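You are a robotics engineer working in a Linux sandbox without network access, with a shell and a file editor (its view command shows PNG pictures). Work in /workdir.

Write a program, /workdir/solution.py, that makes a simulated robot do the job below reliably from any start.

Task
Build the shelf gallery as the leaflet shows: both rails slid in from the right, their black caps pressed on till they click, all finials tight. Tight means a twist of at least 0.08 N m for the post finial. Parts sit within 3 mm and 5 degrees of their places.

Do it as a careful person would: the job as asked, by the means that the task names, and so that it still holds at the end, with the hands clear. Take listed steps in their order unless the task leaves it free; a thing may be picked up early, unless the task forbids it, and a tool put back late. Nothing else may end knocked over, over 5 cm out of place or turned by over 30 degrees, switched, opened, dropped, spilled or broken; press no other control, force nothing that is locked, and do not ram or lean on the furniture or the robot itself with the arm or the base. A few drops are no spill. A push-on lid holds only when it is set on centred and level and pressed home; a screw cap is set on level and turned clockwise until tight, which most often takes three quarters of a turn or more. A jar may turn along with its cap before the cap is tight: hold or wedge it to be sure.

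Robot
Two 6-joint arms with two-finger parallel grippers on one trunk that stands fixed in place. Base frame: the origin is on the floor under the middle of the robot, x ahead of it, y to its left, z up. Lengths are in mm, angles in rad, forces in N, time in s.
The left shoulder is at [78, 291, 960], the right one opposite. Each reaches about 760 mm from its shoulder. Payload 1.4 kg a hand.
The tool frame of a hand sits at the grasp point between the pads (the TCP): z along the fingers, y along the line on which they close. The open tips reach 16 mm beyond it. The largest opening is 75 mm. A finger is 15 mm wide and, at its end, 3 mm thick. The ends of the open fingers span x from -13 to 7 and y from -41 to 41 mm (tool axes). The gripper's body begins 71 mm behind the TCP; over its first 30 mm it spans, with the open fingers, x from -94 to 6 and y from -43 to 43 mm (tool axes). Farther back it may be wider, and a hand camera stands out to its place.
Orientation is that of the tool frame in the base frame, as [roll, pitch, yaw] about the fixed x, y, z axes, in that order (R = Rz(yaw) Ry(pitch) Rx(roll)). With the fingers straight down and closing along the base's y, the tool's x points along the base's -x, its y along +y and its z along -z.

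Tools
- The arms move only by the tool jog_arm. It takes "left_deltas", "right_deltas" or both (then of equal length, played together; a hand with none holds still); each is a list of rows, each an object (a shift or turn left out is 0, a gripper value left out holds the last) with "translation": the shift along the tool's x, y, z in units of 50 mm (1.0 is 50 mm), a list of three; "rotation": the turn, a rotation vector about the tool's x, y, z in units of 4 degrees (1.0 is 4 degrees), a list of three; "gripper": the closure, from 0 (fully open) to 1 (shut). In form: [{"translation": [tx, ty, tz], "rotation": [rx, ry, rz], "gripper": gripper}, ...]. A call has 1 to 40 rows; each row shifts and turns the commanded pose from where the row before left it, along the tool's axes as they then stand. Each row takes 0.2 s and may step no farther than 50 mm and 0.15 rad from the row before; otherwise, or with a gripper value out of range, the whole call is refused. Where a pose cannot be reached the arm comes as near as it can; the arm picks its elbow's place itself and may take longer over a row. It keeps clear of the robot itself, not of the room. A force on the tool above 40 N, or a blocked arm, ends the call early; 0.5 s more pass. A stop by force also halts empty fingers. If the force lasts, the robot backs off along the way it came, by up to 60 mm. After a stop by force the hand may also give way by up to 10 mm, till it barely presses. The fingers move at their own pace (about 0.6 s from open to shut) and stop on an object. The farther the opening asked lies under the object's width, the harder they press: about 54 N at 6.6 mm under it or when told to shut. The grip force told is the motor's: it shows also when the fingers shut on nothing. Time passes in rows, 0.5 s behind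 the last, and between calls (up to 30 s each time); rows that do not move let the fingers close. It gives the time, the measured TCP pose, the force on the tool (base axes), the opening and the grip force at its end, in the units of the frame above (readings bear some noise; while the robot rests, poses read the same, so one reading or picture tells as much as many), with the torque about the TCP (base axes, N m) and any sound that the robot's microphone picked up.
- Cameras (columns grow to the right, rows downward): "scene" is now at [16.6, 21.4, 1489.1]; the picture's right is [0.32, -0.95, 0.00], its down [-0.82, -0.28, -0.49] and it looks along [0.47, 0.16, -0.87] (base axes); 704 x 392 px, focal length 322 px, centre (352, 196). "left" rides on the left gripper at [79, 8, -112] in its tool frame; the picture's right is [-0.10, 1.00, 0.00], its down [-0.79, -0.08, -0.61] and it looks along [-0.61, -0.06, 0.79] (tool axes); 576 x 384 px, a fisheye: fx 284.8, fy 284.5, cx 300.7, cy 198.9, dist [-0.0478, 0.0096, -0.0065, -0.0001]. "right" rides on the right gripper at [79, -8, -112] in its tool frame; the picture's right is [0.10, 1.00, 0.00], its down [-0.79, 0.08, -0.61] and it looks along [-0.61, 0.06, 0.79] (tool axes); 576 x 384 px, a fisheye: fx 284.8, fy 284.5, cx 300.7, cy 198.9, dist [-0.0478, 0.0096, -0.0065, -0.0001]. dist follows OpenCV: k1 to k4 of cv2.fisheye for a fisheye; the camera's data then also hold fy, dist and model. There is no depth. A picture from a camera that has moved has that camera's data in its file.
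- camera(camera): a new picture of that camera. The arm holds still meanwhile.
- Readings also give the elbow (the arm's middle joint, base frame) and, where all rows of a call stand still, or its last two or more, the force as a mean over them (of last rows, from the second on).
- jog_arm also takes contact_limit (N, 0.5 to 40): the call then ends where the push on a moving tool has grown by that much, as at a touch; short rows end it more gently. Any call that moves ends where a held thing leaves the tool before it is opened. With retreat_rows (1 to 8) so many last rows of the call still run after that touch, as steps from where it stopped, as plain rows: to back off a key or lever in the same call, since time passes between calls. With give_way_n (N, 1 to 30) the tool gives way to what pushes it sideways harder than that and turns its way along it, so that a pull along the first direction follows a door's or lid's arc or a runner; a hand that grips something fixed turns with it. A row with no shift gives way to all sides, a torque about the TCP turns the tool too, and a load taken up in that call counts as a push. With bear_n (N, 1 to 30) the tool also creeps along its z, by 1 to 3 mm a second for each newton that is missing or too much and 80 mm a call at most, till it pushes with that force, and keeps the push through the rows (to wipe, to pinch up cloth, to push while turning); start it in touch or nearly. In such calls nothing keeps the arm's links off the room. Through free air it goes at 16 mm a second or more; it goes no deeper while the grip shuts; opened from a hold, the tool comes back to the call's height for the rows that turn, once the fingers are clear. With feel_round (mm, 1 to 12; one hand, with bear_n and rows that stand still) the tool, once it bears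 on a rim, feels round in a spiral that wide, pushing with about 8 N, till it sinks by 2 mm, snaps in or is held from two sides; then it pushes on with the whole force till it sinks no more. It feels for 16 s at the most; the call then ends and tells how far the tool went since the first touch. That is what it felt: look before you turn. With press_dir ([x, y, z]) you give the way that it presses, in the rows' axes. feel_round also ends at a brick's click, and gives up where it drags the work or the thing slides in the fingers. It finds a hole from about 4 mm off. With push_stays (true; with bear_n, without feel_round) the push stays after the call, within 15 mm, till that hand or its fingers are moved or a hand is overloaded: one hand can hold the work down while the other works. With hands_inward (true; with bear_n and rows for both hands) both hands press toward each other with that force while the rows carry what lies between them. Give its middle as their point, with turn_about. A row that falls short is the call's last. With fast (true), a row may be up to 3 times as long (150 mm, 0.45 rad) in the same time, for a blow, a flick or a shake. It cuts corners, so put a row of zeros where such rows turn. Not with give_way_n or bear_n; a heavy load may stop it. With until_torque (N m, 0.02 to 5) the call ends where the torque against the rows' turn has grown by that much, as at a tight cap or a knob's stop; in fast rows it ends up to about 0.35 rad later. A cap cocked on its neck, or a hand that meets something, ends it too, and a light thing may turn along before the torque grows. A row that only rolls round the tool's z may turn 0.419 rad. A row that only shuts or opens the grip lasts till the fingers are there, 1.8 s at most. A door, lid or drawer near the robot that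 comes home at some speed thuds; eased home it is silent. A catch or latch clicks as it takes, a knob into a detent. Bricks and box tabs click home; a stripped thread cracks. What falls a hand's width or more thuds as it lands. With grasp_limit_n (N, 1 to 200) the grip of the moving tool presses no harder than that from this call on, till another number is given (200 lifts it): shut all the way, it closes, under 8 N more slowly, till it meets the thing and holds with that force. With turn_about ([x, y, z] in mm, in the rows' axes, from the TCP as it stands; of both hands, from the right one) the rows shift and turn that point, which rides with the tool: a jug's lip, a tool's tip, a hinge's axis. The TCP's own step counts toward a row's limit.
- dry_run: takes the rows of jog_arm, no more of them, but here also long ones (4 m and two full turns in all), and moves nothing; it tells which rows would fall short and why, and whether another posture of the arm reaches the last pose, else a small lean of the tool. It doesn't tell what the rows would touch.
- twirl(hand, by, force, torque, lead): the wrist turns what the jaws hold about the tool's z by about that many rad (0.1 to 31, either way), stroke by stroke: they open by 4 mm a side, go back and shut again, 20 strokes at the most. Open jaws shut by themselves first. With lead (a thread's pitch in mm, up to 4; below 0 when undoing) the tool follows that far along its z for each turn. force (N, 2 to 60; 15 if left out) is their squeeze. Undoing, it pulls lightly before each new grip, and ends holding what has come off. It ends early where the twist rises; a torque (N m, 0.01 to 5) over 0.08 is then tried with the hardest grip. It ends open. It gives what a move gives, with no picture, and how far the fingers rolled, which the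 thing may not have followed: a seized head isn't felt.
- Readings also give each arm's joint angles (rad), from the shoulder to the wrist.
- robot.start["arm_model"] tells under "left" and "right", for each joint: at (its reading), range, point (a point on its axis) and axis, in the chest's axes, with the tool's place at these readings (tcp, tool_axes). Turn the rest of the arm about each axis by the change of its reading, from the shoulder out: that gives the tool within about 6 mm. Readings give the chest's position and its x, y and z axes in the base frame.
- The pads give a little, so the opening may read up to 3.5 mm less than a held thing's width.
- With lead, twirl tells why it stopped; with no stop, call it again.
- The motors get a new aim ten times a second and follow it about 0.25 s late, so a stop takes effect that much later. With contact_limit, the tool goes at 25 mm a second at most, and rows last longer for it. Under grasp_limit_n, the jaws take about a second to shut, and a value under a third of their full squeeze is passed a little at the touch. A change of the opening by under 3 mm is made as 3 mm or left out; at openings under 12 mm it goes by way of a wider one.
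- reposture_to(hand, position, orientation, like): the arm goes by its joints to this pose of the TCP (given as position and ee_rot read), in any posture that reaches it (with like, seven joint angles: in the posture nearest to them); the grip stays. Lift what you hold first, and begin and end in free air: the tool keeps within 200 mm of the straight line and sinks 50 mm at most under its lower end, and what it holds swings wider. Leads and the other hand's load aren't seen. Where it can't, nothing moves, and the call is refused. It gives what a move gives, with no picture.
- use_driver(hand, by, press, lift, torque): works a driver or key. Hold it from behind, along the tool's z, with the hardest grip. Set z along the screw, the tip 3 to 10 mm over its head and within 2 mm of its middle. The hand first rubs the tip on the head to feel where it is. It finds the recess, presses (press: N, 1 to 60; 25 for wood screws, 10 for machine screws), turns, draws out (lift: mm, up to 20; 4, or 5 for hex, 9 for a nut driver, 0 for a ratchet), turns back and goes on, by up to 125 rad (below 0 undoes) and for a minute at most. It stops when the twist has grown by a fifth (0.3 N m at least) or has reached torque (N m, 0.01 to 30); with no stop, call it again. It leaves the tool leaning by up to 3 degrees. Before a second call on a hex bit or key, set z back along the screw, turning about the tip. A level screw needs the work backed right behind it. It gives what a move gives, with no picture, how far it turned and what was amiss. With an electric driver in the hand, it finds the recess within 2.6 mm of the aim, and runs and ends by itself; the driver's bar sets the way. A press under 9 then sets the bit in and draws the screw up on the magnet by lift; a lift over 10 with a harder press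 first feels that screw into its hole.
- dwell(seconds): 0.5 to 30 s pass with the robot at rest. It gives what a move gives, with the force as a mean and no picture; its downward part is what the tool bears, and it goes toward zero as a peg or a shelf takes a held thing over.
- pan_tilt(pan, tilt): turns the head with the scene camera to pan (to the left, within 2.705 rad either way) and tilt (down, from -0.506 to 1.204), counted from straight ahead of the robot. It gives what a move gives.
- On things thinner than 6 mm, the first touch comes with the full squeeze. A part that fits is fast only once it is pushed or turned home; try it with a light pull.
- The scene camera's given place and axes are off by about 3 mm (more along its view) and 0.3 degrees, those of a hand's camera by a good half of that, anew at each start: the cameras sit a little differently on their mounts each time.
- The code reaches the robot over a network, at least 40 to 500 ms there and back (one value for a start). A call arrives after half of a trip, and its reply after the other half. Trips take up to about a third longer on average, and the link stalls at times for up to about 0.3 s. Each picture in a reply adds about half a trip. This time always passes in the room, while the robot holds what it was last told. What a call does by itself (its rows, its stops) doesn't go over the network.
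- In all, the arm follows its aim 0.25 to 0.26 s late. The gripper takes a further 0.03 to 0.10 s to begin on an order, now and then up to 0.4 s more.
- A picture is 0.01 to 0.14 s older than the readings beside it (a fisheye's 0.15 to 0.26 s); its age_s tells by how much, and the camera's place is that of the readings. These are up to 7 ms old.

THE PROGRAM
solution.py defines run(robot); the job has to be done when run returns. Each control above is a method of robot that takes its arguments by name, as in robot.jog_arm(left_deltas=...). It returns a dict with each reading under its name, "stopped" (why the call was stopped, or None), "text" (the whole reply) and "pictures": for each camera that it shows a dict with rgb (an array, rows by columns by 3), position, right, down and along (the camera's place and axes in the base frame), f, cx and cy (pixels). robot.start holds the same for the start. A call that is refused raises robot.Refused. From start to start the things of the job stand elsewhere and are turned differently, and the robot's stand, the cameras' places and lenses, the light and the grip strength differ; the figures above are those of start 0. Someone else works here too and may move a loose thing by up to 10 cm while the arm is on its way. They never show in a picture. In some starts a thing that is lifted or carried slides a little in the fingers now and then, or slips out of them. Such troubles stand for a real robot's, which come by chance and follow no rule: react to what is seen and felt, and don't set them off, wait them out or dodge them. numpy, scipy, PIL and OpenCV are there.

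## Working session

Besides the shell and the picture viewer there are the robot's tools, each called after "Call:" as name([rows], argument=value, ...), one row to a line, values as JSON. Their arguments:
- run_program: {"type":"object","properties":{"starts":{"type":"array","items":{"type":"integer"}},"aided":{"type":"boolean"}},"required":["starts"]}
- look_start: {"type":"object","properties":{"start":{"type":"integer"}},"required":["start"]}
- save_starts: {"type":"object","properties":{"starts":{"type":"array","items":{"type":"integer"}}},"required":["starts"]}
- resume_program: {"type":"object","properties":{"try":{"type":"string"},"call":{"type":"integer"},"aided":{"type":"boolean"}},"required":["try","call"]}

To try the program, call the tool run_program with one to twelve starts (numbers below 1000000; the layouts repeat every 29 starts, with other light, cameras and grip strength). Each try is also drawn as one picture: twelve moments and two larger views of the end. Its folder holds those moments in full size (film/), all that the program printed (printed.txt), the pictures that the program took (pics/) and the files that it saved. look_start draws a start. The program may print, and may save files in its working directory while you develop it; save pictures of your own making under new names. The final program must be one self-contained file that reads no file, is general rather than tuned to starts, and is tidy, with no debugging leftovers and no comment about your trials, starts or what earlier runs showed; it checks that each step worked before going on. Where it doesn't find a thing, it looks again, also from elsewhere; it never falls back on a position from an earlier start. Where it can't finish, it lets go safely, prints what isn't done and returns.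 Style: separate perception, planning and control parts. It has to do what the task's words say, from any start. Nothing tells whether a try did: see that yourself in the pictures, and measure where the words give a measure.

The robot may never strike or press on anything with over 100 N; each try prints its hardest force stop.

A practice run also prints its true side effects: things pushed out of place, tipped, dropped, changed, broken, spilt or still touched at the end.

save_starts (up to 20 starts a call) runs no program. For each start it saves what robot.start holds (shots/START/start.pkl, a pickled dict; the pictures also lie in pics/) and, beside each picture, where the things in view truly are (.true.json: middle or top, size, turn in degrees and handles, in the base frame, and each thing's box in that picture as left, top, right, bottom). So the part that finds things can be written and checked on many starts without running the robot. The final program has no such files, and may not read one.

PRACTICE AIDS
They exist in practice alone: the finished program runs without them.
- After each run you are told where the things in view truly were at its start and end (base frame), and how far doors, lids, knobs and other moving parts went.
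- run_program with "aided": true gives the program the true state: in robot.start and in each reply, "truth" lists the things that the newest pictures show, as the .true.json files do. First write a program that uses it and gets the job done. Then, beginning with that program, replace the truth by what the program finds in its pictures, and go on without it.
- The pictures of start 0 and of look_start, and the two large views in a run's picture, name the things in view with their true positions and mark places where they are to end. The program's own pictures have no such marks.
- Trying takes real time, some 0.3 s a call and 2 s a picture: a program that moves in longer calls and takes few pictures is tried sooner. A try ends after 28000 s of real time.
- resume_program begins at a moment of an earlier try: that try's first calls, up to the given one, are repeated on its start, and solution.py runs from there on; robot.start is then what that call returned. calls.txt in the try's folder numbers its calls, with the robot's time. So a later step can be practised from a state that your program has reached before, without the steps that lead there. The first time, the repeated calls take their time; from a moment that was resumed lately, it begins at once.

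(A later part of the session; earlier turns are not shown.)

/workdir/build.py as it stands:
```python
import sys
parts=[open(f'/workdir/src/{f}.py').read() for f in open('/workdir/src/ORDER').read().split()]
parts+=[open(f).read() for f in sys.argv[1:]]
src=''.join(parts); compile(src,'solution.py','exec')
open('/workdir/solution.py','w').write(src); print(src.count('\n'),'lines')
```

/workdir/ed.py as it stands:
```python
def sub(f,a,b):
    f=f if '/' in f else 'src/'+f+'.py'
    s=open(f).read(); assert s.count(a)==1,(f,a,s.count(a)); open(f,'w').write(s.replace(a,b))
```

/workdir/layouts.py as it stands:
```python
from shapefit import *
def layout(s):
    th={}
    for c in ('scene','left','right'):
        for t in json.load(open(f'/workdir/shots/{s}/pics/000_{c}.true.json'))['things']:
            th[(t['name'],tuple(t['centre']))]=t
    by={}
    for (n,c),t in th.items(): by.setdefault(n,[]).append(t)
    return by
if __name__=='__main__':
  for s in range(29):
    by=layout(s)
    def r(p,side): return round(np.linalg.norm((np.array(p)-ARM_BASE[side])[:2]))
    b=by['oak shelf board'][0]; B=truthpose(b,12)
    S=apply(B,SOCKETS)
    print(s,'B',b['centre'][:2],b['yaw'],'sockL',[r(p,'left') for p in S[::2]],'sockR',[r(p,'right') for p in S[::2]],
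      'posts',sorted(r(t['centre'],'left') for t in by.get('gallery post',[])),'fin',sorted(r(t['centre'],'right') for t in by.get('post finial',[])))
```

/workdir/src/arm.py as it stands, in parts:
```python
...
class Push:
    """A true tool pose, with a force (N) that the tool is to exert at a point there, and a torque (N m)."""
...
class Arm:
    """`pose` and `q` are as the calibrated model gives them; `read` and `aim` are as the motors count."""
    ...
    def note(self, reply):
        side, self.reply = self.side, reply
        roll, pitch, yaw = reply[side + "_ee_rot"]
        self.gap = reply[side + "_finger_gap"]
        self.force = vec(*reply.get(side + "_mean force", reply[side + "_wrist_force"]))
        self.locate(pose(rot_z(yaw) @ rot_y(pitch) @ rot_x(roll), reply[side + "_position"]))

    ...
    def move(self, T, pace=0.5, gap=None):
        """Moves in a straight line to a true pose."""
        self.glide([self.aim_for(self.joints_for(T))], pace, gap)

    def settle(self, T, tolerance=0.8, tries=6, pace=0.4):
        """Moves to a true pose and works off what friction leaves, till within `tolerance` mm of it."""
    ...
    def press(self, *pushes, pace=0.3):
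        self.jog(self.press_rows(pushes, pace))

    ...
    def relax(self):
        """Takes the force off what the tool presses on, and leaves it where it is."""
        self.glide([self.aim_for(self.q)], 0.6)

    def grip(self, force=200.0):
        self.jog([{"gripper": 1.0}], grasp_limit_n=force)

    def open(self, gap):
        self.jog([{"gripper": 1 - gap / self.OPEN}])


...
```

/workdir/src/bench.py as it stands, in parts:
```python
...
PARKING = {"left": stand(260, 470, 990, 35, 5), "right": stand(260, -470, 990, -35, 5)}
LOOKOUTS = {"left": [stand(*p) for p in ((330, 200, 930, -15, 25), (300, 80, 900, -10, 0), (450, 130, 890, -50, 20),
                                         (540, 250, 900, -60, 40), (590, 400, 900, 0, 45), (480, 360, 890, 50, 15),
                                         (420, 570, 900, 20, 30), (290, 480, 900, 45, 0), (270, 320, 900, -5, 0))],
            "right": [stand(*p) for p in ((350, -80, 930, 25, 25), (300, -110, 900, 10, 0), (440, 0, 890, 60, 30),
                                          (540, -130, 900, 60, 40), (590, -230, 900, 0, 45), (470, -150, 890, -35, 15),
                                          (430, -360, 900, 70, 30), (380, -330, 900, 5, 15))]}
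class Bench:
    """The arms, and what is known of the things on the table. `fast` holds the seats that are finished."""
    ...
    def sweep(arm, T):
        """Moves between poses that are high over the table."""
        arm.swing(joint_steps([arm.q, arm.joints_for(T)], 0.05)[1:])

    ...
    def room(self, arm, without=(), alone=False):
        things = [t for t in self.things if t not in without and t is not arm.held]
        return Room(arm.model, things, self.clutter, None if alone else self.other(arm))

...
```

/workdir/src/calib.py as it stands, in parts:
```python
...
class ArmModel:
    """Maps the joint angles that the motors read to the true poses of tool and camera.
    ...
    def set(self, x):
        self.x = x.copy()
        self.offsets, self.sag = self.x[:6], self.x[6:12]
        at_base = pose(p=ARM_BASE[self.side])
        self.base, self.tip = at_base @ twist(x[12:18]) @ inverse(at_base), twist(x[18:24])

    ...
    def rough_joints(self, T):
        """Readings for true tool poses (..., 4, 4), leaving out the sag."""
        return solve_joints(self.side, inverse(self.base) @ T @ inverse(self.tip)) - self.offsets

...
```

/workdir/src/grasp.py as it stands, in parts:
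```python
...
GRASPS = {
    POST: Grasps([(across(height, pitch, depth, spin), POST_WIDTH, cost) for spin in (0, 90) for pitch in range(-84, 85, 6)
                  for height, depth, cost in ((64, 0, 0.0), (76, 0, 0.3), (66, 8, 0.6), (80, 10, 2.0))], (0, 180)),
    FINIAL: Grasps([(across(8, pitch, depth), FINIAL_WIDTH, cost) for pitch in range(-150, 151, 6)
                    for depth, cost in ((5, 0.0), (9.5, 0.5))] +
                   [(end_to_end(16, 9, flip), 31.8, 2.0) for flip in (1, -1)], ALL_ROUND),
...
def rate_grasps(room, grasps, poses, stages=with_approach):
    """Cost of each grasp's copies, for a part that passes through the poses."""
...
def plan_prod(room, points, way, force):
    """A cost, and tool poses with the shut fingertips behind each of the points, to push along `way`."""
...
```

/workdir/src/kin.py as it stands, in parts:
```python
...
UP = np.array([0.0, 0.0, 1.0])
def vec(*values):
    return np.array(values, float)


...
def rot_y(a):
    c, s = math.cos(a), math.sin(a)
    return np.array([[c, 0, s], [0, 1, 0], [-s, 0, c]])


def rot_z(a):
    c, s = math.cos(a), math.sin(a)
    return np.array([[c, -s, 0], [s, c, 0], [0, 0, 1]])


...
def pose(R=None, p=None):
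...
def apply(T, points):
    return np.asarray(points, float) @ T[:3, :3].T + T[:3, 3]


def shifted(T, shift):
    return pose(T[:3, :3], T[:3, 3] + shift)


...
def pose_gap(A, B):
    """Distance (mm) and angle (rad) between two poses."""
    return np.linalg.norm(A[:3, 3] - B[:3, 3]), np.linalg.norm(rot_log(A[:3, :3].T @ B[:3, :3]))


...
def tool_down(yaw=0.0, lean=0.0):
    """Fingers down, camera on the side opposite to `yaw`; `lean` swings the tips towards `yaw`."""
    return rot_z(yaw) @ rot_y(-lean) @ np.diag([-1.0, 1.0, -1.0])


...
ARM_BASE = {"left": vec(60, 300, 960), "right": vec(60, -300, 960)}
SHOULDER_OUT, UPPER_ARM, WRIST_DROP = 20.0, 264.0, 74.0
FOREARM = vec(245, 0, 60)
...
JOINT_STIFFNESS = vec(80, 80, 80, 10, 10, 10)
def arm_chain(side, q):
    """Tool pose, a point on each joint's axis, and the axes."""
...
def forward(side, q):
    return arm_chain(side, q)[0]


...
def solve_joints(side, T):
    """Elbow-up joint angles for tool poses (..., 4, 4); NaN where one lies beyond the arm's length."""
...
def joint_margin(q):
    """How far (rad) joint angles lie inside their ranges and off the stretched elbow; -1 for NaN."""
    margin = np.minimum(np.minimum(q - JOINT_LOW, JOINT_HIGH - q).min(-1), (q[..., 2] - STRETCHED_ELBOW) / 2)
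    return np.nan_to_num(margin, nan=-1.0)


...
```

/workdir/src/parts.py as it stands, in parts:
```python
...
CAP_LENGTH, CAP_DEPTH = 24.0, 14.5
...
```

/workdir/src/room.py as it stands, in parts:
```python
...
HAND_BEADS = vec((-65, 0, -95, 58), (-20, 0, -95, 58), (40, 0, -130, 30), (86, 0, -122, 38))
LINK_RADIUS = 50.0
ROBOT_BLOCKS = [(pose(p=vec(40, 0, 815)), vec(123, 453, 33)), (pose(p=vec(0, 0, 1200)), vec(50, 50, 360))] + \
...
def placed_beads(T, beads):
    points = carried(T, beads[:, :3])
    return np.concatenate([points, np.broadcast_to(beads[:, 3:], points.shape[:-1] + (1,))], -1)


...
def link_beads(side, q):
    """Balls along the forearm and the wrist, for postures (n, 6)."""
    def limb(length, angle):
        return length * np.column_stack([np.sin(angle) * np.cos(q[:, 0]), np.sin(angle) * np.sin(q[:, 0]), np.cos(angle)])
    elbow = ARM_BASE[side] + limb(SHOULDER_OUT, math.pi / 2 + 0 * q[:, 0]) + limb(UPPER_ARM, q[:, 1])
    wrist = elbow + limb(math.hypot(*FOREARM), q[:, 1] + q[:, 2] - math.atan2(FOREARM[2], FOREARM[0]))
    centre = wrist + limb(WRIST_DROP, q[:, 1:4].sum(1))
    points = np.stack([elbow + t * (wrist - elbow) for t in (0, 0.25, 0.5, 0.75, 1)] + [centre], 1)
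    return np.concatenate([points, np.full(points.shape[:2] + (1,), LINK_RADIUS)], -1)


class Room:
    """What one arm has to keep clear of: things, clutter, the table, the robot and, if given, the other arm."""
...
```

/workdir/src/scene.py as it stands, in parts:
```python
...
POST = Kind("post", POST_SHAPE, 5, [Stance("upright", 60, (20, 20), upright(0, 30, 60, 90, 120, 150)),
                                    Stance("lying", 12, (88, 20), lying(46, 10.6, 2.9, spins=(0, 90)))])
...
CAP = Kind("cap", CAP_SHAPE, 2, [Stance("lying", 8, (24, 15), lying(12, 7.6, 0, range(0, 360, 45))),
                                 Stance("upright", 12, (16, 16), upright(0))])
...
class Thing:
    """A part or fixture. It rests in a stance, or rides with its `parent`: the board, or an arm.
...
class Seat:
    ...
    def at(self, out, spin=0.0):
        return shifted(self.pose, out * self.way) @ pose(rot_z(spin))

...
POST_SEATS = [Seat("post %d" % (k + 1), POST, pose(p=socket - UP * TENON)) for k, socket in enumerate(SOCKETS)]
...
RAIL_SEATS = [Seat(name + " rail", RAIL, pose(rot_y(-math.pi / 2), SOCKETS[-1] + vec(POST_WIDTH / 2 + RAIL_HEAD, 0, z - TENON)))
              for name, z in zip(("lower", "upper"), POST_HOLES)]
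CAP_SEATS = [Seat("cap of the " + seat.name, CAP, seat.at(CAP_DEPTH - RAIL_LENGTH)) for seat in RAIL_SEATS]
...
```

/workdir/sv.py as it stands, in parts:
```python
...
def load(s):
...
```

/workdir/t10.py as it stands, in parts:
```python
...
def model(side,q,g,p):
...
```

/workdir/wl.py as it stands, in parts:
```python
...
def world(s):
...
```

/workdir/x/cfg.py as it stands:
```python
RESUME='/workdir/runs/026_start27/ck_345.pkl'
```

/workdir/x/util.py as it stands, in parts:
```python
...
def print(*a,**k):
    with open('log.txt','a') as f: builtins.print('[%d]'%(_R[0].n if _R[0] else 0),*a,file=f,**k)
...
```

```bash
cd /workdir && cat > t31.py <<'EOF'
import pickle,re,numpy as np,sys
src=''.join(open(f'src/{f}.py').read() for f in open('src/ORDER').read().split()); exec(src)
np.set_printoptions(precision=0,suppress=True,linewidth=220)
o=pickle.load(open('runs/030_start27/dry.pkl','rb'))
def beads(side,q):
    return np.vstack([link_beads(side,q[None])[0],placed_beads(forward(side,q),HAND_BEADS)])
G=[];body=[]
for L,P,t in o:
    m=re.search(r'\(row (\d+): ([^;]*);',t)
    if not m: continue
    k=int(m.group(1))
    if 'other arm' not in m.group(2): body.append((k,m.group(2),np.degrees(P[k-1]))); continue
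    if k<3: continue
    A,B=beads('left',L),beads('right',P[k-1])
    d=np.linalg.norm(A[:,None,:3]-B[:,:3],axis=-1)-A[:,None,3]-B[:,3]
    G.append((d.min(),*np.unravel_index(d.argmin(),d.shape)))
G=np.array(sorted(G)); print(len(G),np.percentile(G[:,0],[0,10,50,75,90,97,100])); print(G[-14:].T)
for b in body[:12]: print(b)
EOF
python t31.py
python - <<'EOF'
import sys; sys.path.insert(0,'/workdir')
from ed import sub
sub('/workdir/src/room.py','''    """Balls along the forearm and the wrist, for postures (n, 6)."""
    def limb(length, angle):
        return length * np.column_stack([np.sin(angle) * np.cos(q[:, 0]), np.sin(angle) * np.sin(q[:, 0]), np.cos(angle)])
    elbow = ARM_BASE[side] + limb(SHOULDER_OUT, math.pi / 2 + 0 * q[:, 0]) + limb(UPPER_ARM, q[:, 1])
    wrist = elbow + limb(math.hypot(*FOREARM), q[:, 1] + q[:, 2] - math.atan2(FOREARM[2], FOREARM[0]))
    centre = wrist + limb(WRIST_DROP, q[:, 1:4].sum(1))
    points = np.stack([elbow + t * (wrist - elbow) for t in (0, 0.25, 0.5, 0.75, 1)] + [centre], 1)
''','''    """Balls along the upper arm, the forearm and the wrist, for postures (n, 6)."""
    def limb(length, angle):
        return length * np.column_stack([np.sin(angle) * np.cos(q[:, 0]), np.sin(angle) * np.sin(q[:, 0]), np.cos(angle)])
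    shoulder = ARM_BASE[side] + limb(SHOULDER_OUT, math.pi / 2 + 0 * q[:, 0])
    elbow = shoulder + limb(UPPER_ARM, q[:, 1])
    knuckle = elbow + limb(FOREARM[2], q[:, 1] + q[:, 2] - math.pi / 2)
    wrist = knuckle + limb(FOREARM[0], q[:, 1] + q[:, 2])
    centre = wrist + limb(WRIST_DROP, q[:, 1:4].sum(1))
    points = np.stack([shoulder + t * (elbow - shoulder) for t in (0.4, 0.6, 0.8, 1)] +
                      [knuckle + t * (wrist - knuckle) for t in (0, 0.25, 0.5, 0.75, 1)] + [centre], 1)
''')
sub('/workdir/src/room.py','LINK_RADIUS = 50.0','LINK_RADIUS = 66.0')
EOF
python t31.py
```

```text
193 [-91. -44. -11.   4.  18.  24.  42.]
[[20. 20. 20. 21. 22. 22. 22. 23. 26. 27. 28. 29. 37. 42.]
 [ 7.  6.  6.  6.  6.  6.  3.  6.  6.  7.  6.  9.  6.  6.]
 [ 5.  9.  8.  3.  7.  3.  6.  7.  5.  4.  5.  5.  7.  6.]]
(33, "the arm would meet the robot's body", array([ 60.,  39.,  83.,  72., -43., -21.]))
(38, "the arm would meet the robot's body", array([ 70.,  49., 111.,  11.,  44., -97.]))
(29, "the arm would meet the robot's body", array([ 52.,  24., 115.,  27., -38.,  84.]))
(27, "the arm would meet the robot's body", array([ 48.,  39., 110.,  33., -40.,  83.]))
(37, "the arm would meet the robot's body", array([ 68.,  20., 109.,  35., -14.,  24.]))
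(27, "the arm would meet the robot's body", array([ 48.,  29., 114.,  35., -38.,  62.]))
(37, "the arm would meet the robot's body", array([ 68.,  57., 103.,  33.,  58., -79.]))
(30, "the arm would meet the robot's body", array([ 54.,  50., 100.,  12., -55., -12.]))
(33, "the arm would meet the robot's body", array([ 60.,  61.,  77.,  27., -50.,  14.]))
193 [-91. -49. -18.  -7.   1.  13.  37.]
[[ 3.  4.  4.  4.  4. 11. 12. 13. 14. 18. 20. 22. 24. 37.]
 [ 9.  9. 11.  9. 10. 11. 10. 13.  3. 10. 10. 10.  9. 10.]
 [13.  7.  9. 13. 13.  8.  9.  9. 10. 11.  9. 11.  8. 11.]]
(33, "the arm would meet the robot's body", array([ 60.,  39.,  83.,  72., -43., -21.]))
(38, "the arm would meet the robot's body", array([ 70.,  49., 111.,  11.,  44., -97.]))
(29, "the arm would meet the robot's body", array([ 52.,  24., 115.,  27., -38.,  84.]))
(27, "the arm would meet the robot's body", array([ 48.,  39., 110.,  33., -40.,  83.]))
(37, "the arm would meet the robot's body", array([ 68.,  20., 109.,  35., -14.,  24.]))
(27, "the arm would meet the robot's body", array([ 48.,  29., 114.,  35., -38.,  62.]))
(37, "the arm would meet the robot's body", array([ 68.,  57., 103.,  33.,  58., -79.]))
(30, "the arm would meet the robot's body", array([ 54.,  50., 100.,  12., -55., -12.]))
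(33, "the arm would meet the robot's body", array([ 60.,  61.,  77.,  27., -50.,  14.]))
```

```bash
cd /workdir && cat > t32.py <<'EOF'
import pickle,re,numpy as np,sys
from scipy.optimize import least_squares
src=''.join(open(f'src/{f}.py').read() for f in open('src/ORDER').read().split()); exec(src)
np.set_printoptions(precision=0,suppress=True,linewidth=220)
o=pickle.load(open('runs/030_start27/dry.pkl','rb'))
S=[]
for L,P,t in o:
    m=re.search(r'\(row (\d+): ([^;]*); short by ([\d.]+)',t)
    if m and 'other arm' in m.group(2) and int(m.group(1))>2:
        k=int(m.group(1)); q=P[k-1].copy(); r=np.hypot(*(forward('right',q)[:2,3]-ARM_BASE['right'][:2]))
        q[0]-=min(float(m.group(3))/r,0.035); S.append((arm_chain('left',L),arm_chain('right',q),L,q))
t=np.linspace(0,1,9)[:,None]
def B(ch,q,x):
    T,p,a=ch; n=(rot_z(q[0])@rot_y(q[1]+q[2]-math.pi/2))[:,2]
    segs=[(p[1],p[2],x[0]),(p[2]+60*n,p[3],x[1]),(p[3],p[4],x[2]),(apply(T,vec(x[7],0,x[8])),apply(T,vec(x[4],0,x[5])),x[3]),(apply(T,vec(x[9],0,x[10])),apply(T,vec(x[9],0,x[10]-20)),x[6])]
    return np.vstack([np.column_stack([a+t*(b-a),np.full(len(t),r)]) for a,b,r in segs])
def f(x):
    out=[]
    for a,b,L,q in S:
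        A,C=B(a,L,x),B(b,q,x); out.append((np.linalg.norm(A[:,None,:3]-C[:,:3],axis=-1)-A[:,None,3]-C[:,3]).min())
    return np.array(out)
x0=np.array([60,55,55,60,-44,-90,40,-44,-166,0,-90.])
r=least_squares(lambda x:np.concatenate([f(x),(x-x0)*0.05]),x0,loss='soft_l1',f_scale=4); print(r.x,np.percentile(f(r.x),[0,3,10,50,90,97,100]))
EOF
python t32.py
```

```text
[  76.   64.   49.   63.  -37. -111.   24.  -53. -178.   31.  -58.] [-46. -31. -17.  -0.  16.  47.  85.]
```

```bash
cd /workdir && cat t20.py; cat wl.py; grep -n "pressed\|blocked\|snap" runs/026_start3/log.txt | head -30; grep -n "pressed" runs/026_start8/log.txt runs/026_start20/log.txt | cut -c1-140; grep -h "blocked" runs/026_start3/calls.txt | head -3; tail -5 runs/026_start3/calls.txt | cut -c1-300
```

```text
from layouts import *
for s in range(29):
    by=layout(s)
    b=by['oak shelf board'][0]; B=truthpose(b,12)
    S=apply(B,SOCKETS)
    f=lambda n:' '.join('%d,%d'%tuple(t['centre'][:2]) for t in by.get(n,[]))
    print(s,'B',b['centre'][:2],b['yaw'],'S',np.round(S[0,:2]),np.round(S[4,:2]),'|P',f('gallery post'),'|F',f('post finial'),'|R',f('gallery rail'),[t['yaw'] for t in by.get('gallery rail',[])],'|C',f('rail end cap'))
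from layouts import *
class FlatClutter:
    def __init__(s,x): s.x=x
    def height(s,xy): return TABLE_Z+np.clip((xy[...,0]-s.x)*1.4,0,270)*(np.abs(xy[...,1]-s.y)<230)
KINDS={'oak shelf board':(BOARD,12),'post holder':(HOLDER,12),'rail rest':(RAIL_REST,10),'end cap rest':(CAP_REST,5),'gallery rail':(RAIL,181.5),'gallery post':(POST,48),'post finial':(FINIAL,16),'rail end cap':(CAP,12)}
def world(s):
    by=layout(s); things=[]
    for n,(kind,z) in KINDS.items():
        for t in by.get(n,[]):
            T=truthpose(t,z); st=kind.stances[0]
            if kind.top is None:
                ly=abs(T[2,2])<0.5; st=[x for x in kind.stances if (x.name=='upright')!=ly][0]
                if ly: T[:3,:3]=rot_z(math.atan2(T[1,2],T[0,2]))@rot_y(math.acos(T[2,2]))
            things.append(Thing(kind,T,st))
    B=things[0].pose; c=FlatClutter(apply(B,BOARD_SHAPE.corners)[:,0].max()+10); c.y=B[1,3]
    front=min(t.middle[0] for t in things)-45
    return things,c,(vec(front-15,-600),vec(front+715,700))
77:[277]    pressed 6 [-5.5 -0.1 -2. ] [-8.9 -2.3 -1.7]
78:[278]    pressed 11 [-2.8  0.1 -2. ] [-16.1   1.   -2.4]
79:[283] cap of the lower rail: the cap did not snap on
84:[310]    pressed 6 [-5.5 -0.1 -1.5] [-6.8  2.5 -1.4]
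85:[311]    pressed 11 [-2.8  2.6 -2.3] [-14.5   3.3  -0.7]
86:[316] cap of the lower rail: the cap did not snap on
97:[393]    pressed 6 [-5.4  0.4 -1.9] [-2.9  1.9 -2.5]
98:[394]    pressed 11 [-9.7  1.9 -3.3] [-6.   3.6 -4.1]
99:[395]    ! heard: snap
100:[395]    ! stopped in row 5 (right hand): the arm was blocked; the commanded pose is now the measured one
101:[397] cap of the lower rail: stopped in row 5 (right hand): the arm was blocked; the commanded pose is now the measured one
153:[543]    pressed 6 [17.3 -5.1 13.2] [ 6.9 -3.7 -2.8]
154:[544]    pressed 11 [33.3 -6.  22.4] [21.9 -5.5  8.3]
155:[549] cap of the lower rail: the cap did not snap on
runs/026_start8/log.txt:69:[238]    pressed 6 [-4.7  0.2 -4. ] [ 3.1  0.  -1.2]
runs/026_start8/log.txt:70:[239]    pressed 11 [-6.3 -1.6 -5.9] [ 2.1  0.3 -2.9]
runs/026_start8/log.txt:72:[240]    pressed 14 [-6.9 -2.3 -6.1] [ 1.5  0.5 -4. ]
runs/026_start8/log.txt:96:[324]    pressed 6 [-7.6 -0.9 -2.2] [-4.3  0.8  0.7]
runs/026_start8/log.txt:97:[325]    pressed 11 [-9.7 -1.3 -3.3] [-3.4 -0.5 -1.4]
runs/026_start8/log.txt:99:[326]    pressed 14 [-9.8 -2.7 -4. ] [-3.3 -0.8 -2.1]
runs/026_start20/log.txt:103:[359]    pressed 6 [-5.6  0.1 -4.8] [ 5.  -2.  -3.6]
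runs/026_start20/log.txt:105:[360]    pressed 11 [-7.1 -1.8 -5.6] [ 8.6 -3.4 -4.5]
runs/026_start20/log.txt:134:[480]    pressed 6 [-7.9 -1.1 -3.3] [-3.9 -0.6 -2.9]
runs/026_start20/log.txt:135:[481]    pressed 11 [-10.5  -0.9  -4.1] [-2.5 -2.9 -5.2]
runs/026_start20/log.txt:137:[482]    pressed 14 [-11.2  -0.9  -3.8] [-2.  -2.8 -6.6]
560 1281.2 s jog_arm
561 1282.4 s jog_arm
562 1285.1 s jog_arm
563 1294.2 s jog_arm
564 1296.1 s jog_arm
```

```bash
cd /workdir && cat src/calib.py src/parts.py
```

```text
# ----------------------------------------------------------------------------
# Perception: where an arm truly is, and the views of its camera
# ----------------------------------------------------------------------------
class ArmModel:
    """Maps the joint angles that the motors read to the true poses of tool and camera.

    Its parameters are the joints' offsets, their sag under load, and small misplacements of base and tool."""

    MEAN = np.concatenate([np.zeros(6), np.radians([0, 0.08, -0.2, 0.6, 0.25, 0.7]), np.zeros(12)])
    SPREAD = np.concatenate([np.radians([1, 1.2, 2.5, 3, 1, 3]), np.radians([0.01, 0.05, 0.3, 0.3, 0.2, 0.3]),
                             [10, 5, 3, 0.003, 0.003, 0.003], [1.5, 1.2, 1.2, 0.002, 0.002, 0.002]])

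    def __init__(self, side):
        self.side = side
        self.mount = CAMERA_MOUNT[side]
        self.calibrated = False
        self.set(self.MEAN)

    def set(self, x):
        self.x = x.copy()
        self.offsets, self.sag = self.x[:6], self.x[6:12]
        at_base = pose(p=ARM_BASE[self.side])
        self.base, self.tip = at_base @ twist(x[12:18]) @ inverse(at_base), twist(x[18:24])

    def tool(self, q, load=None):
        load = gravity_load(self.side, q) if load is None else load
        return self.base @ forward(self.side, q + self.offsets + self.sag * load) @ self.tip

    def rough_joints(self, T):
        """Readings for true tool poses (..., 4, 4), leaving out the sag."""
        return solve_joints(self.side, inverse(self.base) @ T @ inverse(self.tip)) - self.offsets

    def joints(self, T):
        q = self.rough_joints(T)
        return q if np.isnan(q).any() else q - self.sag * gravity_load(self.side, q)


class View:
    """A picture of a hand camera, with the arm's state at that moment and the bodies of the other hand."""

    def __init__(self, raw, model, q, gap, table_tint=None, occluders=()):
        self.picture, self.occluders = Picture(raw, table_tint), list(occluders)
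        self.lens, self.model, self.q, self.gap = self.picture.lens, model, q, gap
        self.load = gravity_load(model.side, q)
        self.update()

    def update(self):
        """Takes over the arm model's present state."""
        self.tool = self.model.tool(self.q, self.load)
        self.camera = self.tool @ self.model.mount
        self.from_base, self.from_tool = inverse(self.camera), inverse(self.model.mount)
        self.hand_mask = self.picture.rim | self.mask_of(hand_bodies(self.model.side, self.gap), self.from_tool, 8)
        fingers = self.mask_of(finger_bodies(self.gap), self.from_tool, 3 if self.model.calibrated else 8)
        self.picture.blocked = (self.hand_mask | fingers).astype(np.float32)

    def shows(self, points):
        """Which of the points (base frame) lie in the free part of the picture."""
        seen = apply(self.from_base, points)
        uv = self.lens.project(seen)
        inside = (seen[:, 2] > 5) & (uv > 2).all(1) & (uv < vec(self.lens.width - 3, self.lens.height - 3)).all(1)
        return inside & (read_along(self.picture.blocked, uv[:, None])[:, 0] < 0.5)

    def may_show(self, thing):
        seen = apply(self.from_base, thing.middle)
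        reach = np.linalg.norm(seen)
        return seen[2] + thing.shape.radius > 0.5 * reach and reach < 600 + thing.shape.radius

    def mask_of(self, bodies, to_camera, grow):
        return silhouette(self.lens, [(shape, to_camera @ T) for shape, T in bodies], grow)


def fit_mount(model, views):
    """Finds the camera's place on the gripper from the outlines of the fingers."""
    nominal, sightings = CAMERA_MOUNT[model.side], []
    for view in views:
        view.picture.blocked = view.hand_mask.astype(np.float32)
        sightings += [Sighting(view.picture, shape, lambda x, T=T: inverse(nominal @ twist(x)) @ T, creases=False)
                      for shape, T in finger_bodies(view.gap)]
    fit = Fit(sightings, [1.2, 1.2, 2.2, 0.001, 0.001, 0.001], reaches=(10, 6, 4, 2.5))
    if fit.share > 0.4:
        model.mount = nominal @ twist(fit.x)
    for view in views:
        view.update()


def sight_board(view, board_pose, reaches=(30, 20, 10, 5, 3, 2.5)):
    """Fit of the camera's pose to the board in one view; its parameters turn and shift the camera."""
    place = Sighting(view.picture, BOARD_SHAPE, lambda x: inverse(view.camera @ twist(x)) @ board_pose)
    fit = Fit([place], [15, 15, 15, 0.08, 0.08, 0.08], reaches=reaches)
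    fit.camera_on_board = inverse(board_pose) @ view.camera @ twist(fit.x)
    return fit


def calibrate(board_pose, sighted):
    """Adjusts the arm models and the board's place on the table to (view, board fit) pairs.

    Returns the board's pose and each pair's misfit in standard deviations."""
    models = list({view.model.side: view.model for view, _ in sighted}.values())
    unmodelled = np.diag(vec(0.7, 0.7, 0.7, 0.0025, 0.0025, 0.0025) ** 2)
    whiten = [np.linalg.inv(np.linalg.cholesky(fit.covariance + unmodelled)) for _, fit in sighted]
    mean = np.concatenate([np.zeros(3)] + [m.MEAN for m in models])
    spread = np.concatenate([[50, 50, 0.2]] + [m.SPREAD for m in models])

    def board_at(z):
        x = z * spread
        return board_pose @ pose(rot_z(x[2]), vec(x[0], x[1], 0))

    def misfits(z):
        for model, x in zip(models, np.split((mean + z * spread)[3:], len(models))):
            model.set(x)
        board = board_at(z)
        cameras = [view.model.tool(view.q, view.load) @ view.model.mount for view, _ in sighted]
        return np.array([W @ untwist(inverse(board @ fit.camera_on_board) @ camera)
                         for W, camera, (_, fit) in zip(whiten, cameras, sighted)])

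    z = (np.concatenate([np.zeros(3)] + [m.x for m in models]) - mean) / spread
    for _ in range(4):
        now = misfits(z)
        slope = np.stack([(misfits(z + 1e-3 * e) - now) / 1e-3 for e in np.eye(len(z))], -1)
        weight = 1 / np.sqrt(1 + (now ** 2).mean(1) / 4)
        A, b = (slope * weight[:, None, None]).reshape(-1, len(z)), (now * weight[:, None]).ravel()
        z = z - np.linalg.solve(A.T @ A + np.eye(len(z)), A.T @ b + z)
    return board_at(z), np.sqrt((misfits(z) ** 2).mean(1))


def calibrate_on_board(views, guesses):
    """Calibrates the arms on the board, which lies near one of the guessed poses. Returns its pose, or None."""
    def sound(sighted):
        return [(view, fit) for view, fit in sighted if fit.share > 0.6 and fit.extent[0] > 60]

    rated = [(T, [(view, sight_board(view, T)) for view in views]) for T in guesses]
    board, sighted = max(rated, key=lambda entry: sum(fit.support[0] * fit.share for _, fit in entry[1]))
    for _ in range(2):
        if min(sum(view.model.side == side for view, _ in sound(sighted)) for side in ARM_BASE) < 3:
            return None
        board, _ = calibrate(board, sound(sighted))
        for view in views:
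            view.update()
        sighted = [(view, sight_board(view, board, (8, 4, 2.5))) for view in views]
    return board


# ----------------------------------------------------------------------------
# Perception: the kit's parts and the gripper, in their own frames (mm)
# ----------------------------------------------------------------------------
TABLE_Z = 730.0
BOARD_TOP = 24.0
SOCKETS = np.array([(x, -45.0, BOARD_TOP) for x in (-160.0, -80.0, 0.0, 80.0, 160.0)])
TENON, POST_WIDTH, POST_TOP, STUD_TOP = 17.0, 16.0, 87.2, 95.2
POST_HOLES = (38.2, 70.5)
RAIL_LENGTH, RAIL_HEAD = 363.0, 7.5
CAP_LENGTH, CAP_DEPTH = 24.0, 14.5
FINIAL_WIDTH, THREAD_LENGTH, THREAD_PITCH = 20.4, 6.0, 1.0


def socket_mark(centre, side=12.3):
    return centre + vec((-1, -1, 0), (1, -1, 0), (1, 1, 0), (-1, 1, 0)) * side / 2, UP, DARK_MARK


def hole_mark(sign, height):
    return ring(6.4, 0, 16)[:, [2, 0, 1]] + vec(sign * POST_WIDTH / 2, 0, height), vec(sign, 0, 0), ANY_MARK


def slab(material, length, width, height, marks=()):
    return Shape(material, [box((-length / 2, length / 2), (-width / 2, width / 2), (0, height))], marks)


# The board's x runs towards the leaflet's right. Posts and finials have z from their foot up, with a post's
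# holes along x; a rail has z from its head to its tip, a cap from its mouth to its closed end.
BOARD_SHAPE = slab("board", 400, 140, BOARD_TOP, [socket_mark(s) for s in SOCKETS])
POST_SHAPE = Shape("brass", [square_bar(11.4, 0, TENON), square_bar(23.5, TENON, 20.5),
                             square_bar(POST_WIDTH, 20.5, POST_TOP), turned((2.6, POST_TOP), (2.6, STUD_TOP), count=12)],
                   [hole_mark(s, h) for s in (1, -1) for h in POST_HOLES])
FINIAL_SHAPE = Shape("brass", [turned((10.2, 0), (10.2, 13.2)), ball(9.2, 22.6)], [(ring(4.1, 0, 12), -UP, ANY_MARK)])
RAIL_SHAPE = Shape("brass", [turned((7.8, 0), (7.8, RAIL_HEAD)),
                             turned((3.9, RAIL_HEAD), (3.9, RAIL_LENGTH - 4), (2, RAIL_LENGTH), count=16)])
HEAD_SHAPE = Shape("brass", RAIL_SHAPE.solids[:1])
CAP_SHAPE = Shape("black", [turned((7.6, 0), (7.6, 19.5), (4.7, CAP_LENGTH))])
HOLDER_SHAPE = slab("wood", 130, 110, 24)
CAP_REST_SHAPE = slab("wood", 90, 40, 9.5)
RAIL_REST_SHAPE = Shape("wood", [box((-110, 110), (-45, 45), (0, 6))] +
                        [box((94 * s, 106 * s), (-42, 42), (6, 17)) for s in (1, -1)])


def finger_shape(sign):
    def level(z, front, back, thickness):
        return [(x, y * sign, z) for x in (front, back) for y in (0, thickness)]
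    tip, knee, heel = level(14.5, 6.5, -4.4, 3), level(-11, 6.6, -24.4, 7.2), level(-50, 6.8, -44, 23.1)
    return Shape("black", [Solid(tip + knee), Solid(knee + heel)])


FINGERS = {s: finger_shape(s) for s in (1, -1)}
FINGER_ROOTS = {s: Shape("black", [box((-60, 8), (0, 25 * s), (-66, -48))]) for s in (1, -1)}
SLIDES = {s: Shape("black", [box((-60, 8), (-36 * s, 25 * s), (-70, -62))]) for s in (1, -1)}
PALM = Shape("black", [box((-85, -18), (-50, 50), (-125, -68))])
CAMERA_MOUNT = {side: pose(rot_z(s * 0.0975) @ vec((0, -0.7907, -0.6122), (1, 0, 0), (0, -0.6122, 0.7907)),
                           vec(79.0, s * 7.7, -113.1)) for side, s in (("left", 1), ("right", -1))}


def finger_bodies(gap):
    """The fingers as (shape, pose in tool axes) at an opening."""
    return [(FINGERS[s], pose(p=vec(0, s * gap / 2, 0))) for s in (1, -1)]


def hand_bodies(side, gap):
    """What its own camera sees of the gripper behind the fingers."""
    at = {s: pose(p=vec(0, s * gap / 2, 0)) for s in (1, -1)}
    near = 1 if side == "left" else -1
    return [(FINGER_ROOTS[1], at[1]), (FINGER_ROOTS[-1], at[-1]), (SLIDES[near], at[near]), (PALM, np.eye(4))]


def silhouette(lens, bodies, grow=0):
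    """Mask of the (shape, pose in camera axes) bodies, widened by `grow` pixels."""
    mask = np.zeros((lens.height, lens.width), np.uint8)
    for shape, T in bodies:
        for solid in shape.solids:
            for piece in solid.slices:
                piece = apply(T, piece)
                piece = piece[piece[:, 2] > 5]
                if len(piece) > 2:
                    uv = np.clip(lens.project(piece), -2000, 2000)
                    cv2.fillConvexPoly(mask, cv2.convexHull(np.round(uv * 16).astype(np.int32)), 1, shift=4)
    if grow:
        mask = cv2.dilate(mask, cv2.getStructuringElement(cv2.MORPH_ELLIPSE, (2 * grow + 1, 2 * grow + 1)))
    return mask
```

```bash
cd /workdir && cat layouts.py | head -30; cat > t33.py <<'EOF'
from wl import *
import sys
np.set_printoptions(precision=0,suppress=True,linewidth=220)
def lag(model,tools,point,force):
    out=[]
    for q in model.rough_joints(tools):
        T,o,a=arm_chain(model.side,q+model.offsets)
        dq=(np.cross(a,point-o)@force/1000)/JOINT_STIFFNESS*(1+Arm.FLEX)
        d,r=pose_gap(T,forward(model.side,q+model.offsets+dq)); out.append((d,r,np.abs(dq).max(),joint_margin(q+dq)))
    return np.array(out)
models={s:ArmModel(s) for s in ARM_BASE}
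for m in models.values(): m.set(np.zeros(24))
for s in map(int,sys.argv[1:]):
    things,cl,area=world(s); B=things[0]; things=[t for t in things if t.kind.top]
    for seat in POST_SEATS: things.append(Thing(POST,B.pose@seat.pose))
    line='%2d '%s
    for k in (0,):
        seat=CAP_SEATS[k]; way=B.pose[:3,:3]@seat.way; F=-14*way; P=(B.pose@seat.pose)
        for side,m in models.items():
            room=Room(m,things,cl); cost=rate_grasps(room,GRASPS[CAP],[B.pose@seat.at(o) for o in (0,CAP_DEPTH+20)])
            ok=np.isfinite(cost)&(cost<7)
            if ok.any():
                L=lag(m,P@GRASPS[CAP].tools[ok],P[:3,3],F); j=L[:,0].argmin(); j2=(cost[ok]+8*L[:,2]).argmin(); line+='| cap %s best %.0f (c%.1f r%.2f m%.2f) now %.0f '%(side[0],L[j,0],cost[ok][j],L[j,1],L[j,3],L[j2,0])
        head=(B.pose@RAIL_SEATS[k].pose)[:3,3]
        for side,m in models.items():
            room=Room(m,things,cl); c,tools=plan_prod(room,[head-12*way,head],way,14)
            if np.isfinite(c): line+='| back %s %.0f '%(side[0],lag(m,tools[1][None],head,17*way)[0,0])
    print(line,P[:2,3],head[:2])
EOF
time python t33.py $(seq 0 28)
```

```text
from shapefit import *
def layout(s):
    th={}
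    for c in ('scene','left','right'):
        for t in json.load(open(f'/workdir/shots/{s}/pics/000_{c}.true.json'))['things']:
            th[(t['name'],tuple(t['centre']))]=t
    by={}
    for (n,c),t in th.items(): by.setdefault(n,[]).append(t)
    return by
if __name__=='__main__':
  for s in range(29):
    by=layout(s)
    def r(p,side): return round(np.linalg.norm((np.array(p)-ARM_BASE[side])[:2]))
    b=by['oak shelf board'][0]; B=truthpose(b,12)
    S=apply(B,SOCKETS)
    print(s,'B',b['centre'][:2],b['yaw'],'sockL',[r(p,'left') for p in S[::2]],'sockR',[r(p,'right') for p in S[::2]],
      'posts',sorted(r(t['centre'],'left') for t in by.get('gallery post',[])),'fin',sorted(r(t['centre'],'right') for t in by.get('post finial',[])))
 0 | cap l best 73 (c5.5 r0.24 m0.35) now 94 | back l 98 | back r 59  [554. 285.] [493. -58.]
 1 | cap l best 47 (c1.7 r0.14 m0.24) now 47 | back l 86 | back r 83  [449. 353.] [515.  11.]
 2 | cap l best 45 (c3.5 r0.13 m0.20) now 46 | back l 87 | back r 56  [445. 272.] [457. -76.]
 3 | cap r best 96 (c2.9 r0.25 m0.27) now 117 | back l 92  [605. -60.] [498. 272.]
 4 | cap l best 32 (c1.9 r0.11 m0.52) now 34 | back l 87 | back r 84  [396. 273.] [527. -51.]
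 5 | cap r best 122 (c5.5 r0.31 m0.17) now 142 | back l 70  [656.  22.] [542. 352.]
 6 | cap l best 31 (c1.9 r0.12 m0.60) now 34 | back l 89 | back r 46  [343. 245.] [398. -99.]
 7 | cap l best 38 (c1.9 r0.11 m0.56) now 39 | back l 107 | back r 56  [413. 231.] [ 456. -115.]
 8 | cap l best 43 (c3.4 r0.17 m0.10) now 60 | back l 77 | back r 52  [392. 357.] [404.   9.]
 9 | cap l best 126 (c6.5 r0.41 m0.41) now 128 | cap r best 62 (c1.9 r0.15 m0.28) now 64 | back l 94  [ 555. -123.] [604. 223.]
10 | cap l best 43 (c3.6 r0.16 m0.61) now 48 | back l 103 | back r 45  [392. 243.] [ 410. -105.]
11 | cap l best 62 (c0.9 r0.14 m0.31) now 66 | back r 79  [547. 221.] [ 559. -127.]
12 | cap l best 40 (c4.0 r0.16 m0.13) now 58 | back l 84 | back r 42  [366. 324.] [360. -25.]
13 | cap l best 64 (c5.2 r0.20 m0.44) now 74 | back l 112 | back r 72  [524. 329.] [518. -20.]
14 | cap l best 37 (c1.9 r0.11 m0.50) now 39 | cap r best 105 (c5.2 r0.39 m0.43) now 105 | back r 53  [417. 172.] [ 454. -174.]
15 | cap l best 50 (c5.0 r0.18 m0.11) now 66 | back l 82 | back r 66  [445. 383.] [463.  35.]
16 | cap l best 45 (c1.9 r0.12 m0.46) now 46 | back l 129 | back r 50  [452. 183.] [ 446. -166.]
17 | cap l best 68 (c5.2 r0.25 m0.30) now 103 | back l 105 | back r 103  [529. 400.] [456.  59.]
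18 | cap l best 105 (c6.4 r0.38 m0.41) now 123 | cap r best 67 (c2.7 r0.16 m0.17) now 84 | back l 75  [541. -29.] [547. 320.]
19 | cap l best 52 (c1.4 r0.16 m0.49) now 54 | back r 42  [435. 179.] [ 411. -169.]
20 | cap l best 55 (c3.9 r0.15 m0.16) now 64 | back l 110 | back r 71  [501. 310.] [513. -38.]
21 | cap l best 54 (c1.9 r0.13 m0.26) now 54 | back l 101 | back r 79  [507. 283.] [544. -63.]
22 | cap r best 108 (c6.3 r0.29 m0.19) now 128 | back l 73  [ 662. -124.] [572. 212.]
23 | cap l best 104 (c5.8 r0.32 m0.32) now 127 | back l 149 | back r 102  [667. 256.] [571. -79.]
24 | cap l best 60 (c2.0 r0.19 m0.17) now 61 | back l 95 | back r 41  [468. 251.] [407. -92.]
25 | cap l best 112 (c6.4 r0.38 m0.47) now 126 | cap r best 120 (c4.1 r0.29 m0.14) now 143 | back l 120  [633. 103.] [567. 445.]
26 | cap l best 58 (c5.2 r0.20 m0.46) now 70 | back l 95 | back r 65  [483. 357.] [477.   8.]
27 | cap l best 45 (c3.3 r0.16 m0.12) now 57 | back l 84 | back r 52  [425. 323.] [425. -26.]
28 | cap l best 110 (c6.6 r0.39 m0.39) now 121 | cap r best 71 (c1.3 r0.16 m0.22) now 76 | back l 74  [562. -62.] [550. 286.]
real	0m8.607s
user	0m8.457s
sys	0m0.270s
```

```bash
cd /workdir && python t20.py | sed -n '4p;28p' | cut -c1-330; cat > x/e12.py <<'EOF'

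def run(robot):
    np.set_printoptions(precision=2)
    L,R=Arm(robot,'left'),Arm(robot,'right')
    def state(a): 
        d,r=pose_gap(a.read,a.aim); return 'lag %.0f %.2f'%(d,r), solve_joints(a.side,a.aim)-solve_joints(a.side,a.read), a.force
    def resync(a):
        r=a.reply; s=a.side; t=r['time']
        rep=robot.reposture_to(hand=s,position=list(r[s+'_position']),orientation=list(r[s+'_ee_rot']),like=list(r[s+'_joint angles']))
        a.aim=a.read; a.note(rep); builtins.print('resync',rep['time']-t,state(a)[0],rep['text'][:100].replace('\n',' / '))
    R.grip()
    for x,y,lean,mode in ((400,-450,0,'ff'),(640,-420,45,'ff'),(660,-420,60,'ff'),(660,-420,60,'bear')):
        T=pose(tool_down(math.atan2(y+300,x-60),math.radians(lean)),vec(x,y,746 if lean==0 else 741))
        Bench.sweep(R,shifted(T,60*UP)); R.settle(shifted(T,60*UP),1,3); builtins.print('free',state(R)[0])
        R.move(shifted(T,5*UP))
        last=None
        try:
            if mode=='ff':
                for f in range(4,38,1):
                    R.press(Push(T,-f*UP,apply(T,14*UP))); last=f,state(R)
            else:
                R.press(Push(T,-10*UP,apply(T,14*UP)))
                for f in (14,18,22,26):
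                    rep=robot.jog_arm(right_deltas=[{}]*10,bear_n=f,press_dir=(R.aim[:3,:3].T@-UP).tolist(),push_stays=True)
                    R.note(rep); builtins.print(f,R.force,rep['text'][:330].replace('\n',' / '))
                    if rep['stopped']: break
                R.aim=R.read
        except Setback as e: builtins.print(lean,last,e,R.reply['time'])
        else: builtins.print(lean,'no stop',last)
        if mode=='ff': R.relax()
        R.move(shifted(T,60*UP)); builtins.print('after',state(R)[0],state(L)[0]); resync(R)
    Bench.sweep(R,PARKING['right']);builtins.print('parked',state(R)[0]);Bench.sweep(R,LOOKOUTS['right'][2]);builtins.print('far',state(R)[0])
EOF
python build.py x/util.py x/e12.py
```

```text
3 B [509.0, 91.0] 108.0 S [601. -47.] [502. 257.] |P 470,643 674,308 589,554 530,552 659,465 |F 360,-185 348,-278 370,-336 463,-264 439,-304 |R 267,30 316,37 [-172.0, -172.0] |C 270,354 317,372
27 B [470.0, 150.0] -90.0 S [425. 310.] [425. -10.] |P 254,548 354,579 541,419 335,222 426,397 |F 504,-99 529,-228 451,-314 539,-156 583,-298 |R 266,11 316,7 [175.0, 175.0] |C 290,476 330,445
2556 lines
```

```bash
cd /workdir && python - <<'EOF'
from ed import sub
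sub('x/e12.py',"((400,-450,0,'ff'),(640,-420,45,'ff'),(660,-420,60,'ff'),(660,-420,60,'bear'))","((400,-230,0,'ff'),(640,-230,35,'ff'),(680,-230,45,'ff'),(680,-230,45,'bear'))")
sub('x/e12.py',"math.radians(lean)),vec","math.radians(lean))@rot_z(1.57*(lean>40)),vec")
EOF
python build.py x/util.py x/e12.py
```

```text
2556 lines
```

Call:
run_program(starts=[27])

```text
start 27: the program ran to its end; ended at 165 s after 92 calls; force stops 1, the hardest at 42 N; side effects: none; picture: runs/031_start27/film.png
truly, at the start (base frame, mm): oak shelf board middle [470.0, 150.0, 742.0], turned -90.0 degrees; gallery post middle [254.0, 548.0, 778.0], turned -153.0 degrees; gallery post middle [354.0, 579.0, 778.0], turned -107.0 degrees; gallery post middle [541.0, 419.0, 778.0], turned 9.0 degrees; gallery post middle [335.0, 222.0, 778.0], turned 175.0 degrees; gallery post middle [426.0, 397.0, 778.0], turned -100.0 degrees; gallery rail middle [266.0, 11.0, 750.0], turned 175.0 degrees; gallery rail middle [316.0, 7.0, 750.0], turned 175.0 degrees; post finial middle [504.0, -99.0, 740.0], turned -90.0 degrees; post finial middle [529.0, -228.0, 740.0], turned 109.0 degrees; post finial middle [451.0, -314.0, 740.0], turned 143.0 degrees; post finial middle [539.0, -156.0, 740.0], turned -172.0 degrees; post finial middle [583.0, -298.0, 740.0], turned -3.0 degrees; rail end cap middle [290.0, 476.0, 746.0], turned 142.0 degrees; rail end cap middle [330.0, 445.0, 746.0], turned 142.0 degrees; end cap rest middle [311.0, 460.0, 735.0], turned -128.0 degrees
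truly, at the end (base frame, mm): oak shelf board middle [470.0, 150.0, 742.0], turned -90.0 degrees; gallery post middle [254.0, 548.0, 778.0], turned -153.0 degrees; gallery post middle [354.0, 579.0, 778.0], turned -107.0 degrees; gallery post middle [541.0, 419.0, 778.0], turned 9.0 degrees; gallery post middle [335.0, 222.0, 778.0], turned 175.0 degrees; gallery post middle [426.0, 397.0, 778.0], turned -100.0 degrees; gallery rail middle [266.0, 11.0, 750.0], turned 175.0 degrees; gallery rail middle [316.0, 7.0, 750.0], turned 175.0 degrees; post finial middle [504.0, -99.0, 740.0], turned -90.0 degrees; post finial middle [529.0, -228.0, 740.0], turned 109.0 degrees; post finial middle [451.0, -314.0, 740.0], turned 143.0 degrees; post finial middle [539.0, -156.0, 740.0], turned -172.0 degrees; post finial middle [583.0, -298.0, 740.0], turned -3.0 degrees; rail end cap middle [290.0, 476.0, 746.0], turned 142.0 degrees; rail end cap middle [330.0, 445.0, 746.0], turned 142.0 degrees; rail rest middle [292.0, 6.0, 740.0], turned -95.0 degrees
 0.  ,  0.  ]), array([-3.5, -0.6, 20.1]))) stopped in row 3 (right hand): the arm was blocked (hand on something outside); the commanded pose is now the measured one 90.9
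after lag 14 0.04 lag 0 0.00
resync 1.2000000000000028 lag 1 0.00 time: 95.8 / left_position: [313.3, 544.4, 946.4] / left_ee_rot: [3.129, 0.002, -3.141] / left_wrist_force
free lag 5 0.00
45 (10, ('lag 97 0.26', array([ 0.  ,  0.08,  0.03,  0.14,  0.05, -0.03]), array([-5. , -1.1, 12. ]))) stopped in row 4 (right hand): the arm was blocked (hand on something outside); the commanded pose is now the measured one 122.1
after lag 16 0.05 lag 0 0.00
resync 1.1999999999999886 lag 1 0.00 time: 127.1 / left_position: [313.3, 544.4, 946.3] / left_ee_rot: [3.129, 0.002, -3.141] / left_wrist_forc
free lag 5 0.01
14 [-7.87 -1.81 14.6 ] time: 142.1 / left_position: [313.3, 544.4, 946.3] / left_ee_rot: [3.129, 0.002, -3.141] / left_wrist_force: [0.4, 0.3, 0.2] / left_mean force: [0.06, 0.1, 0.1] / left_torque: [0.02, -0.03, 0.0] / left_finger_gap: 75.0 / left_finger_force: 0.0 / left_joint angles: [-0.684, 0.433, 0.0, 1.429, 1.271, 1.578, -0.684] / left_elbow: [161.0, 383.0, 1199
18 [-11.77  -2.72  18.14] time: 145.2 / left_position: [313.3, 544.4, 946.3] / left_ee_rot: [3.129, 0.002, -3.141] / left_wrist_force: [0.0, -0.7, -0.3] / left_mean force: [0.11, -0.01, 0.01] / left_torque: [0.01, 0.01, -0.01] / left_finger_gap: 75.0 / left_finger_force: 0.1 / left_joint angles: [-0.684, 0.433, 0.0, 1.429, 1.271, 1.578, -0.684] / left_elbow: [161.0, 383.0
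22 [-16.9   -3.6   21.66] time: 148.1 / left_position: [313.3, 544.4, 946.3] / left_ee_rot: [3.129, 0.002, -3.141] / left_wrist_force: [-0.4, -0.4, -0.2] / left_mean force: [-0.18, 0.03, 0.09] / left_torque: [-0.04, -0.01, 0.01] / left_finger_gap: 75.0 / left_finger_force: 0.0 / left_joint angles: [-0.684, 0.433, 0.0, 1.429, 1.271, 1.578, -0.684] / left_elbow: [161.0, 383
26 [-21.25  -4.32  25.74] time: 151.1 / left_position: [313.3, 544.4, 946.3] / left_ee_rot: [3.129, 0.002, -3.141] / left_wrist_force: [-0.5, 0.2, 0.7] / left_mean force: [0.1, 0.09, 0.02] / left_torque: [-0.01, 0.0, 0.03] / left_finger_gap: 75.0 / left_finger_force: 0.0 / left_joint angles: [-0.684, 0.433, 0.0, 1.429, 1.271, 1.578, -0.684] / left_elbow: [161.0, 383.0, 11
45 no stop None
after lag 79 0.14 lag 0 0.00
resync 1.200000000000017 lag 2 0.01 time: 154.9 / left_position: [313.3, 544.4, 946.3] / left_ee_rot: [3.129, 0.002, -3.141] / left_wrist_forc
parked lag 2 0.00
far lag 1 0.01
```

```bash
cd /workdir && head -8 runs/031_start27/printed.txt | cut -c1-300; grep -n "^26" runs/031_start27/printed.txt | wc; cat runs/031_start27/log.txt | cut -c1-200
```

```text
free lag 1 0.00
0 (35, ('lag 68 0.06', array([-0.  ,  0.15,  0.06, -0.16, -0.  , -0.  ]), array([-0.6,  0.7, 39.3]))) stopped in row 2 (right hand): the force on the tool passed its limit at 42 N (the readings are from after the stop); the commanded pose is now the measured one 55.2
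after lag 11 0.01 lag 0 0.00
resync 1.1000000000000014 lag 1 0.00 time: 60.0 / left_position: [313.3, 544.4, 946.4] / left_ee_rot: [3.129, 0.002, -3.141] / left_wrist_force
free lag 4 0.01
35 (15, ('lag 128 0.33', array([-0.  ,  0.13,  0.06,  0.14,  0.  ,  0.  ]), array([-3.5, -0.6, 20.1]))) stopped in row 3 (right hand): the arm was blocked (hand on something outside); the commanded pose is now the measured one 90.9
after lag 14 0.04 lag 0 0.00
resync 1.2000000000000028 lag 1 0.00 time: 95.8 / left_position: [313.3, 544.4, 946.4] / left_ee_rot: [3.129, 0.002, -3.141] / left_wrist_force
      1      53     378cat: runs/031_start27/log.txt: No such file or directory
```

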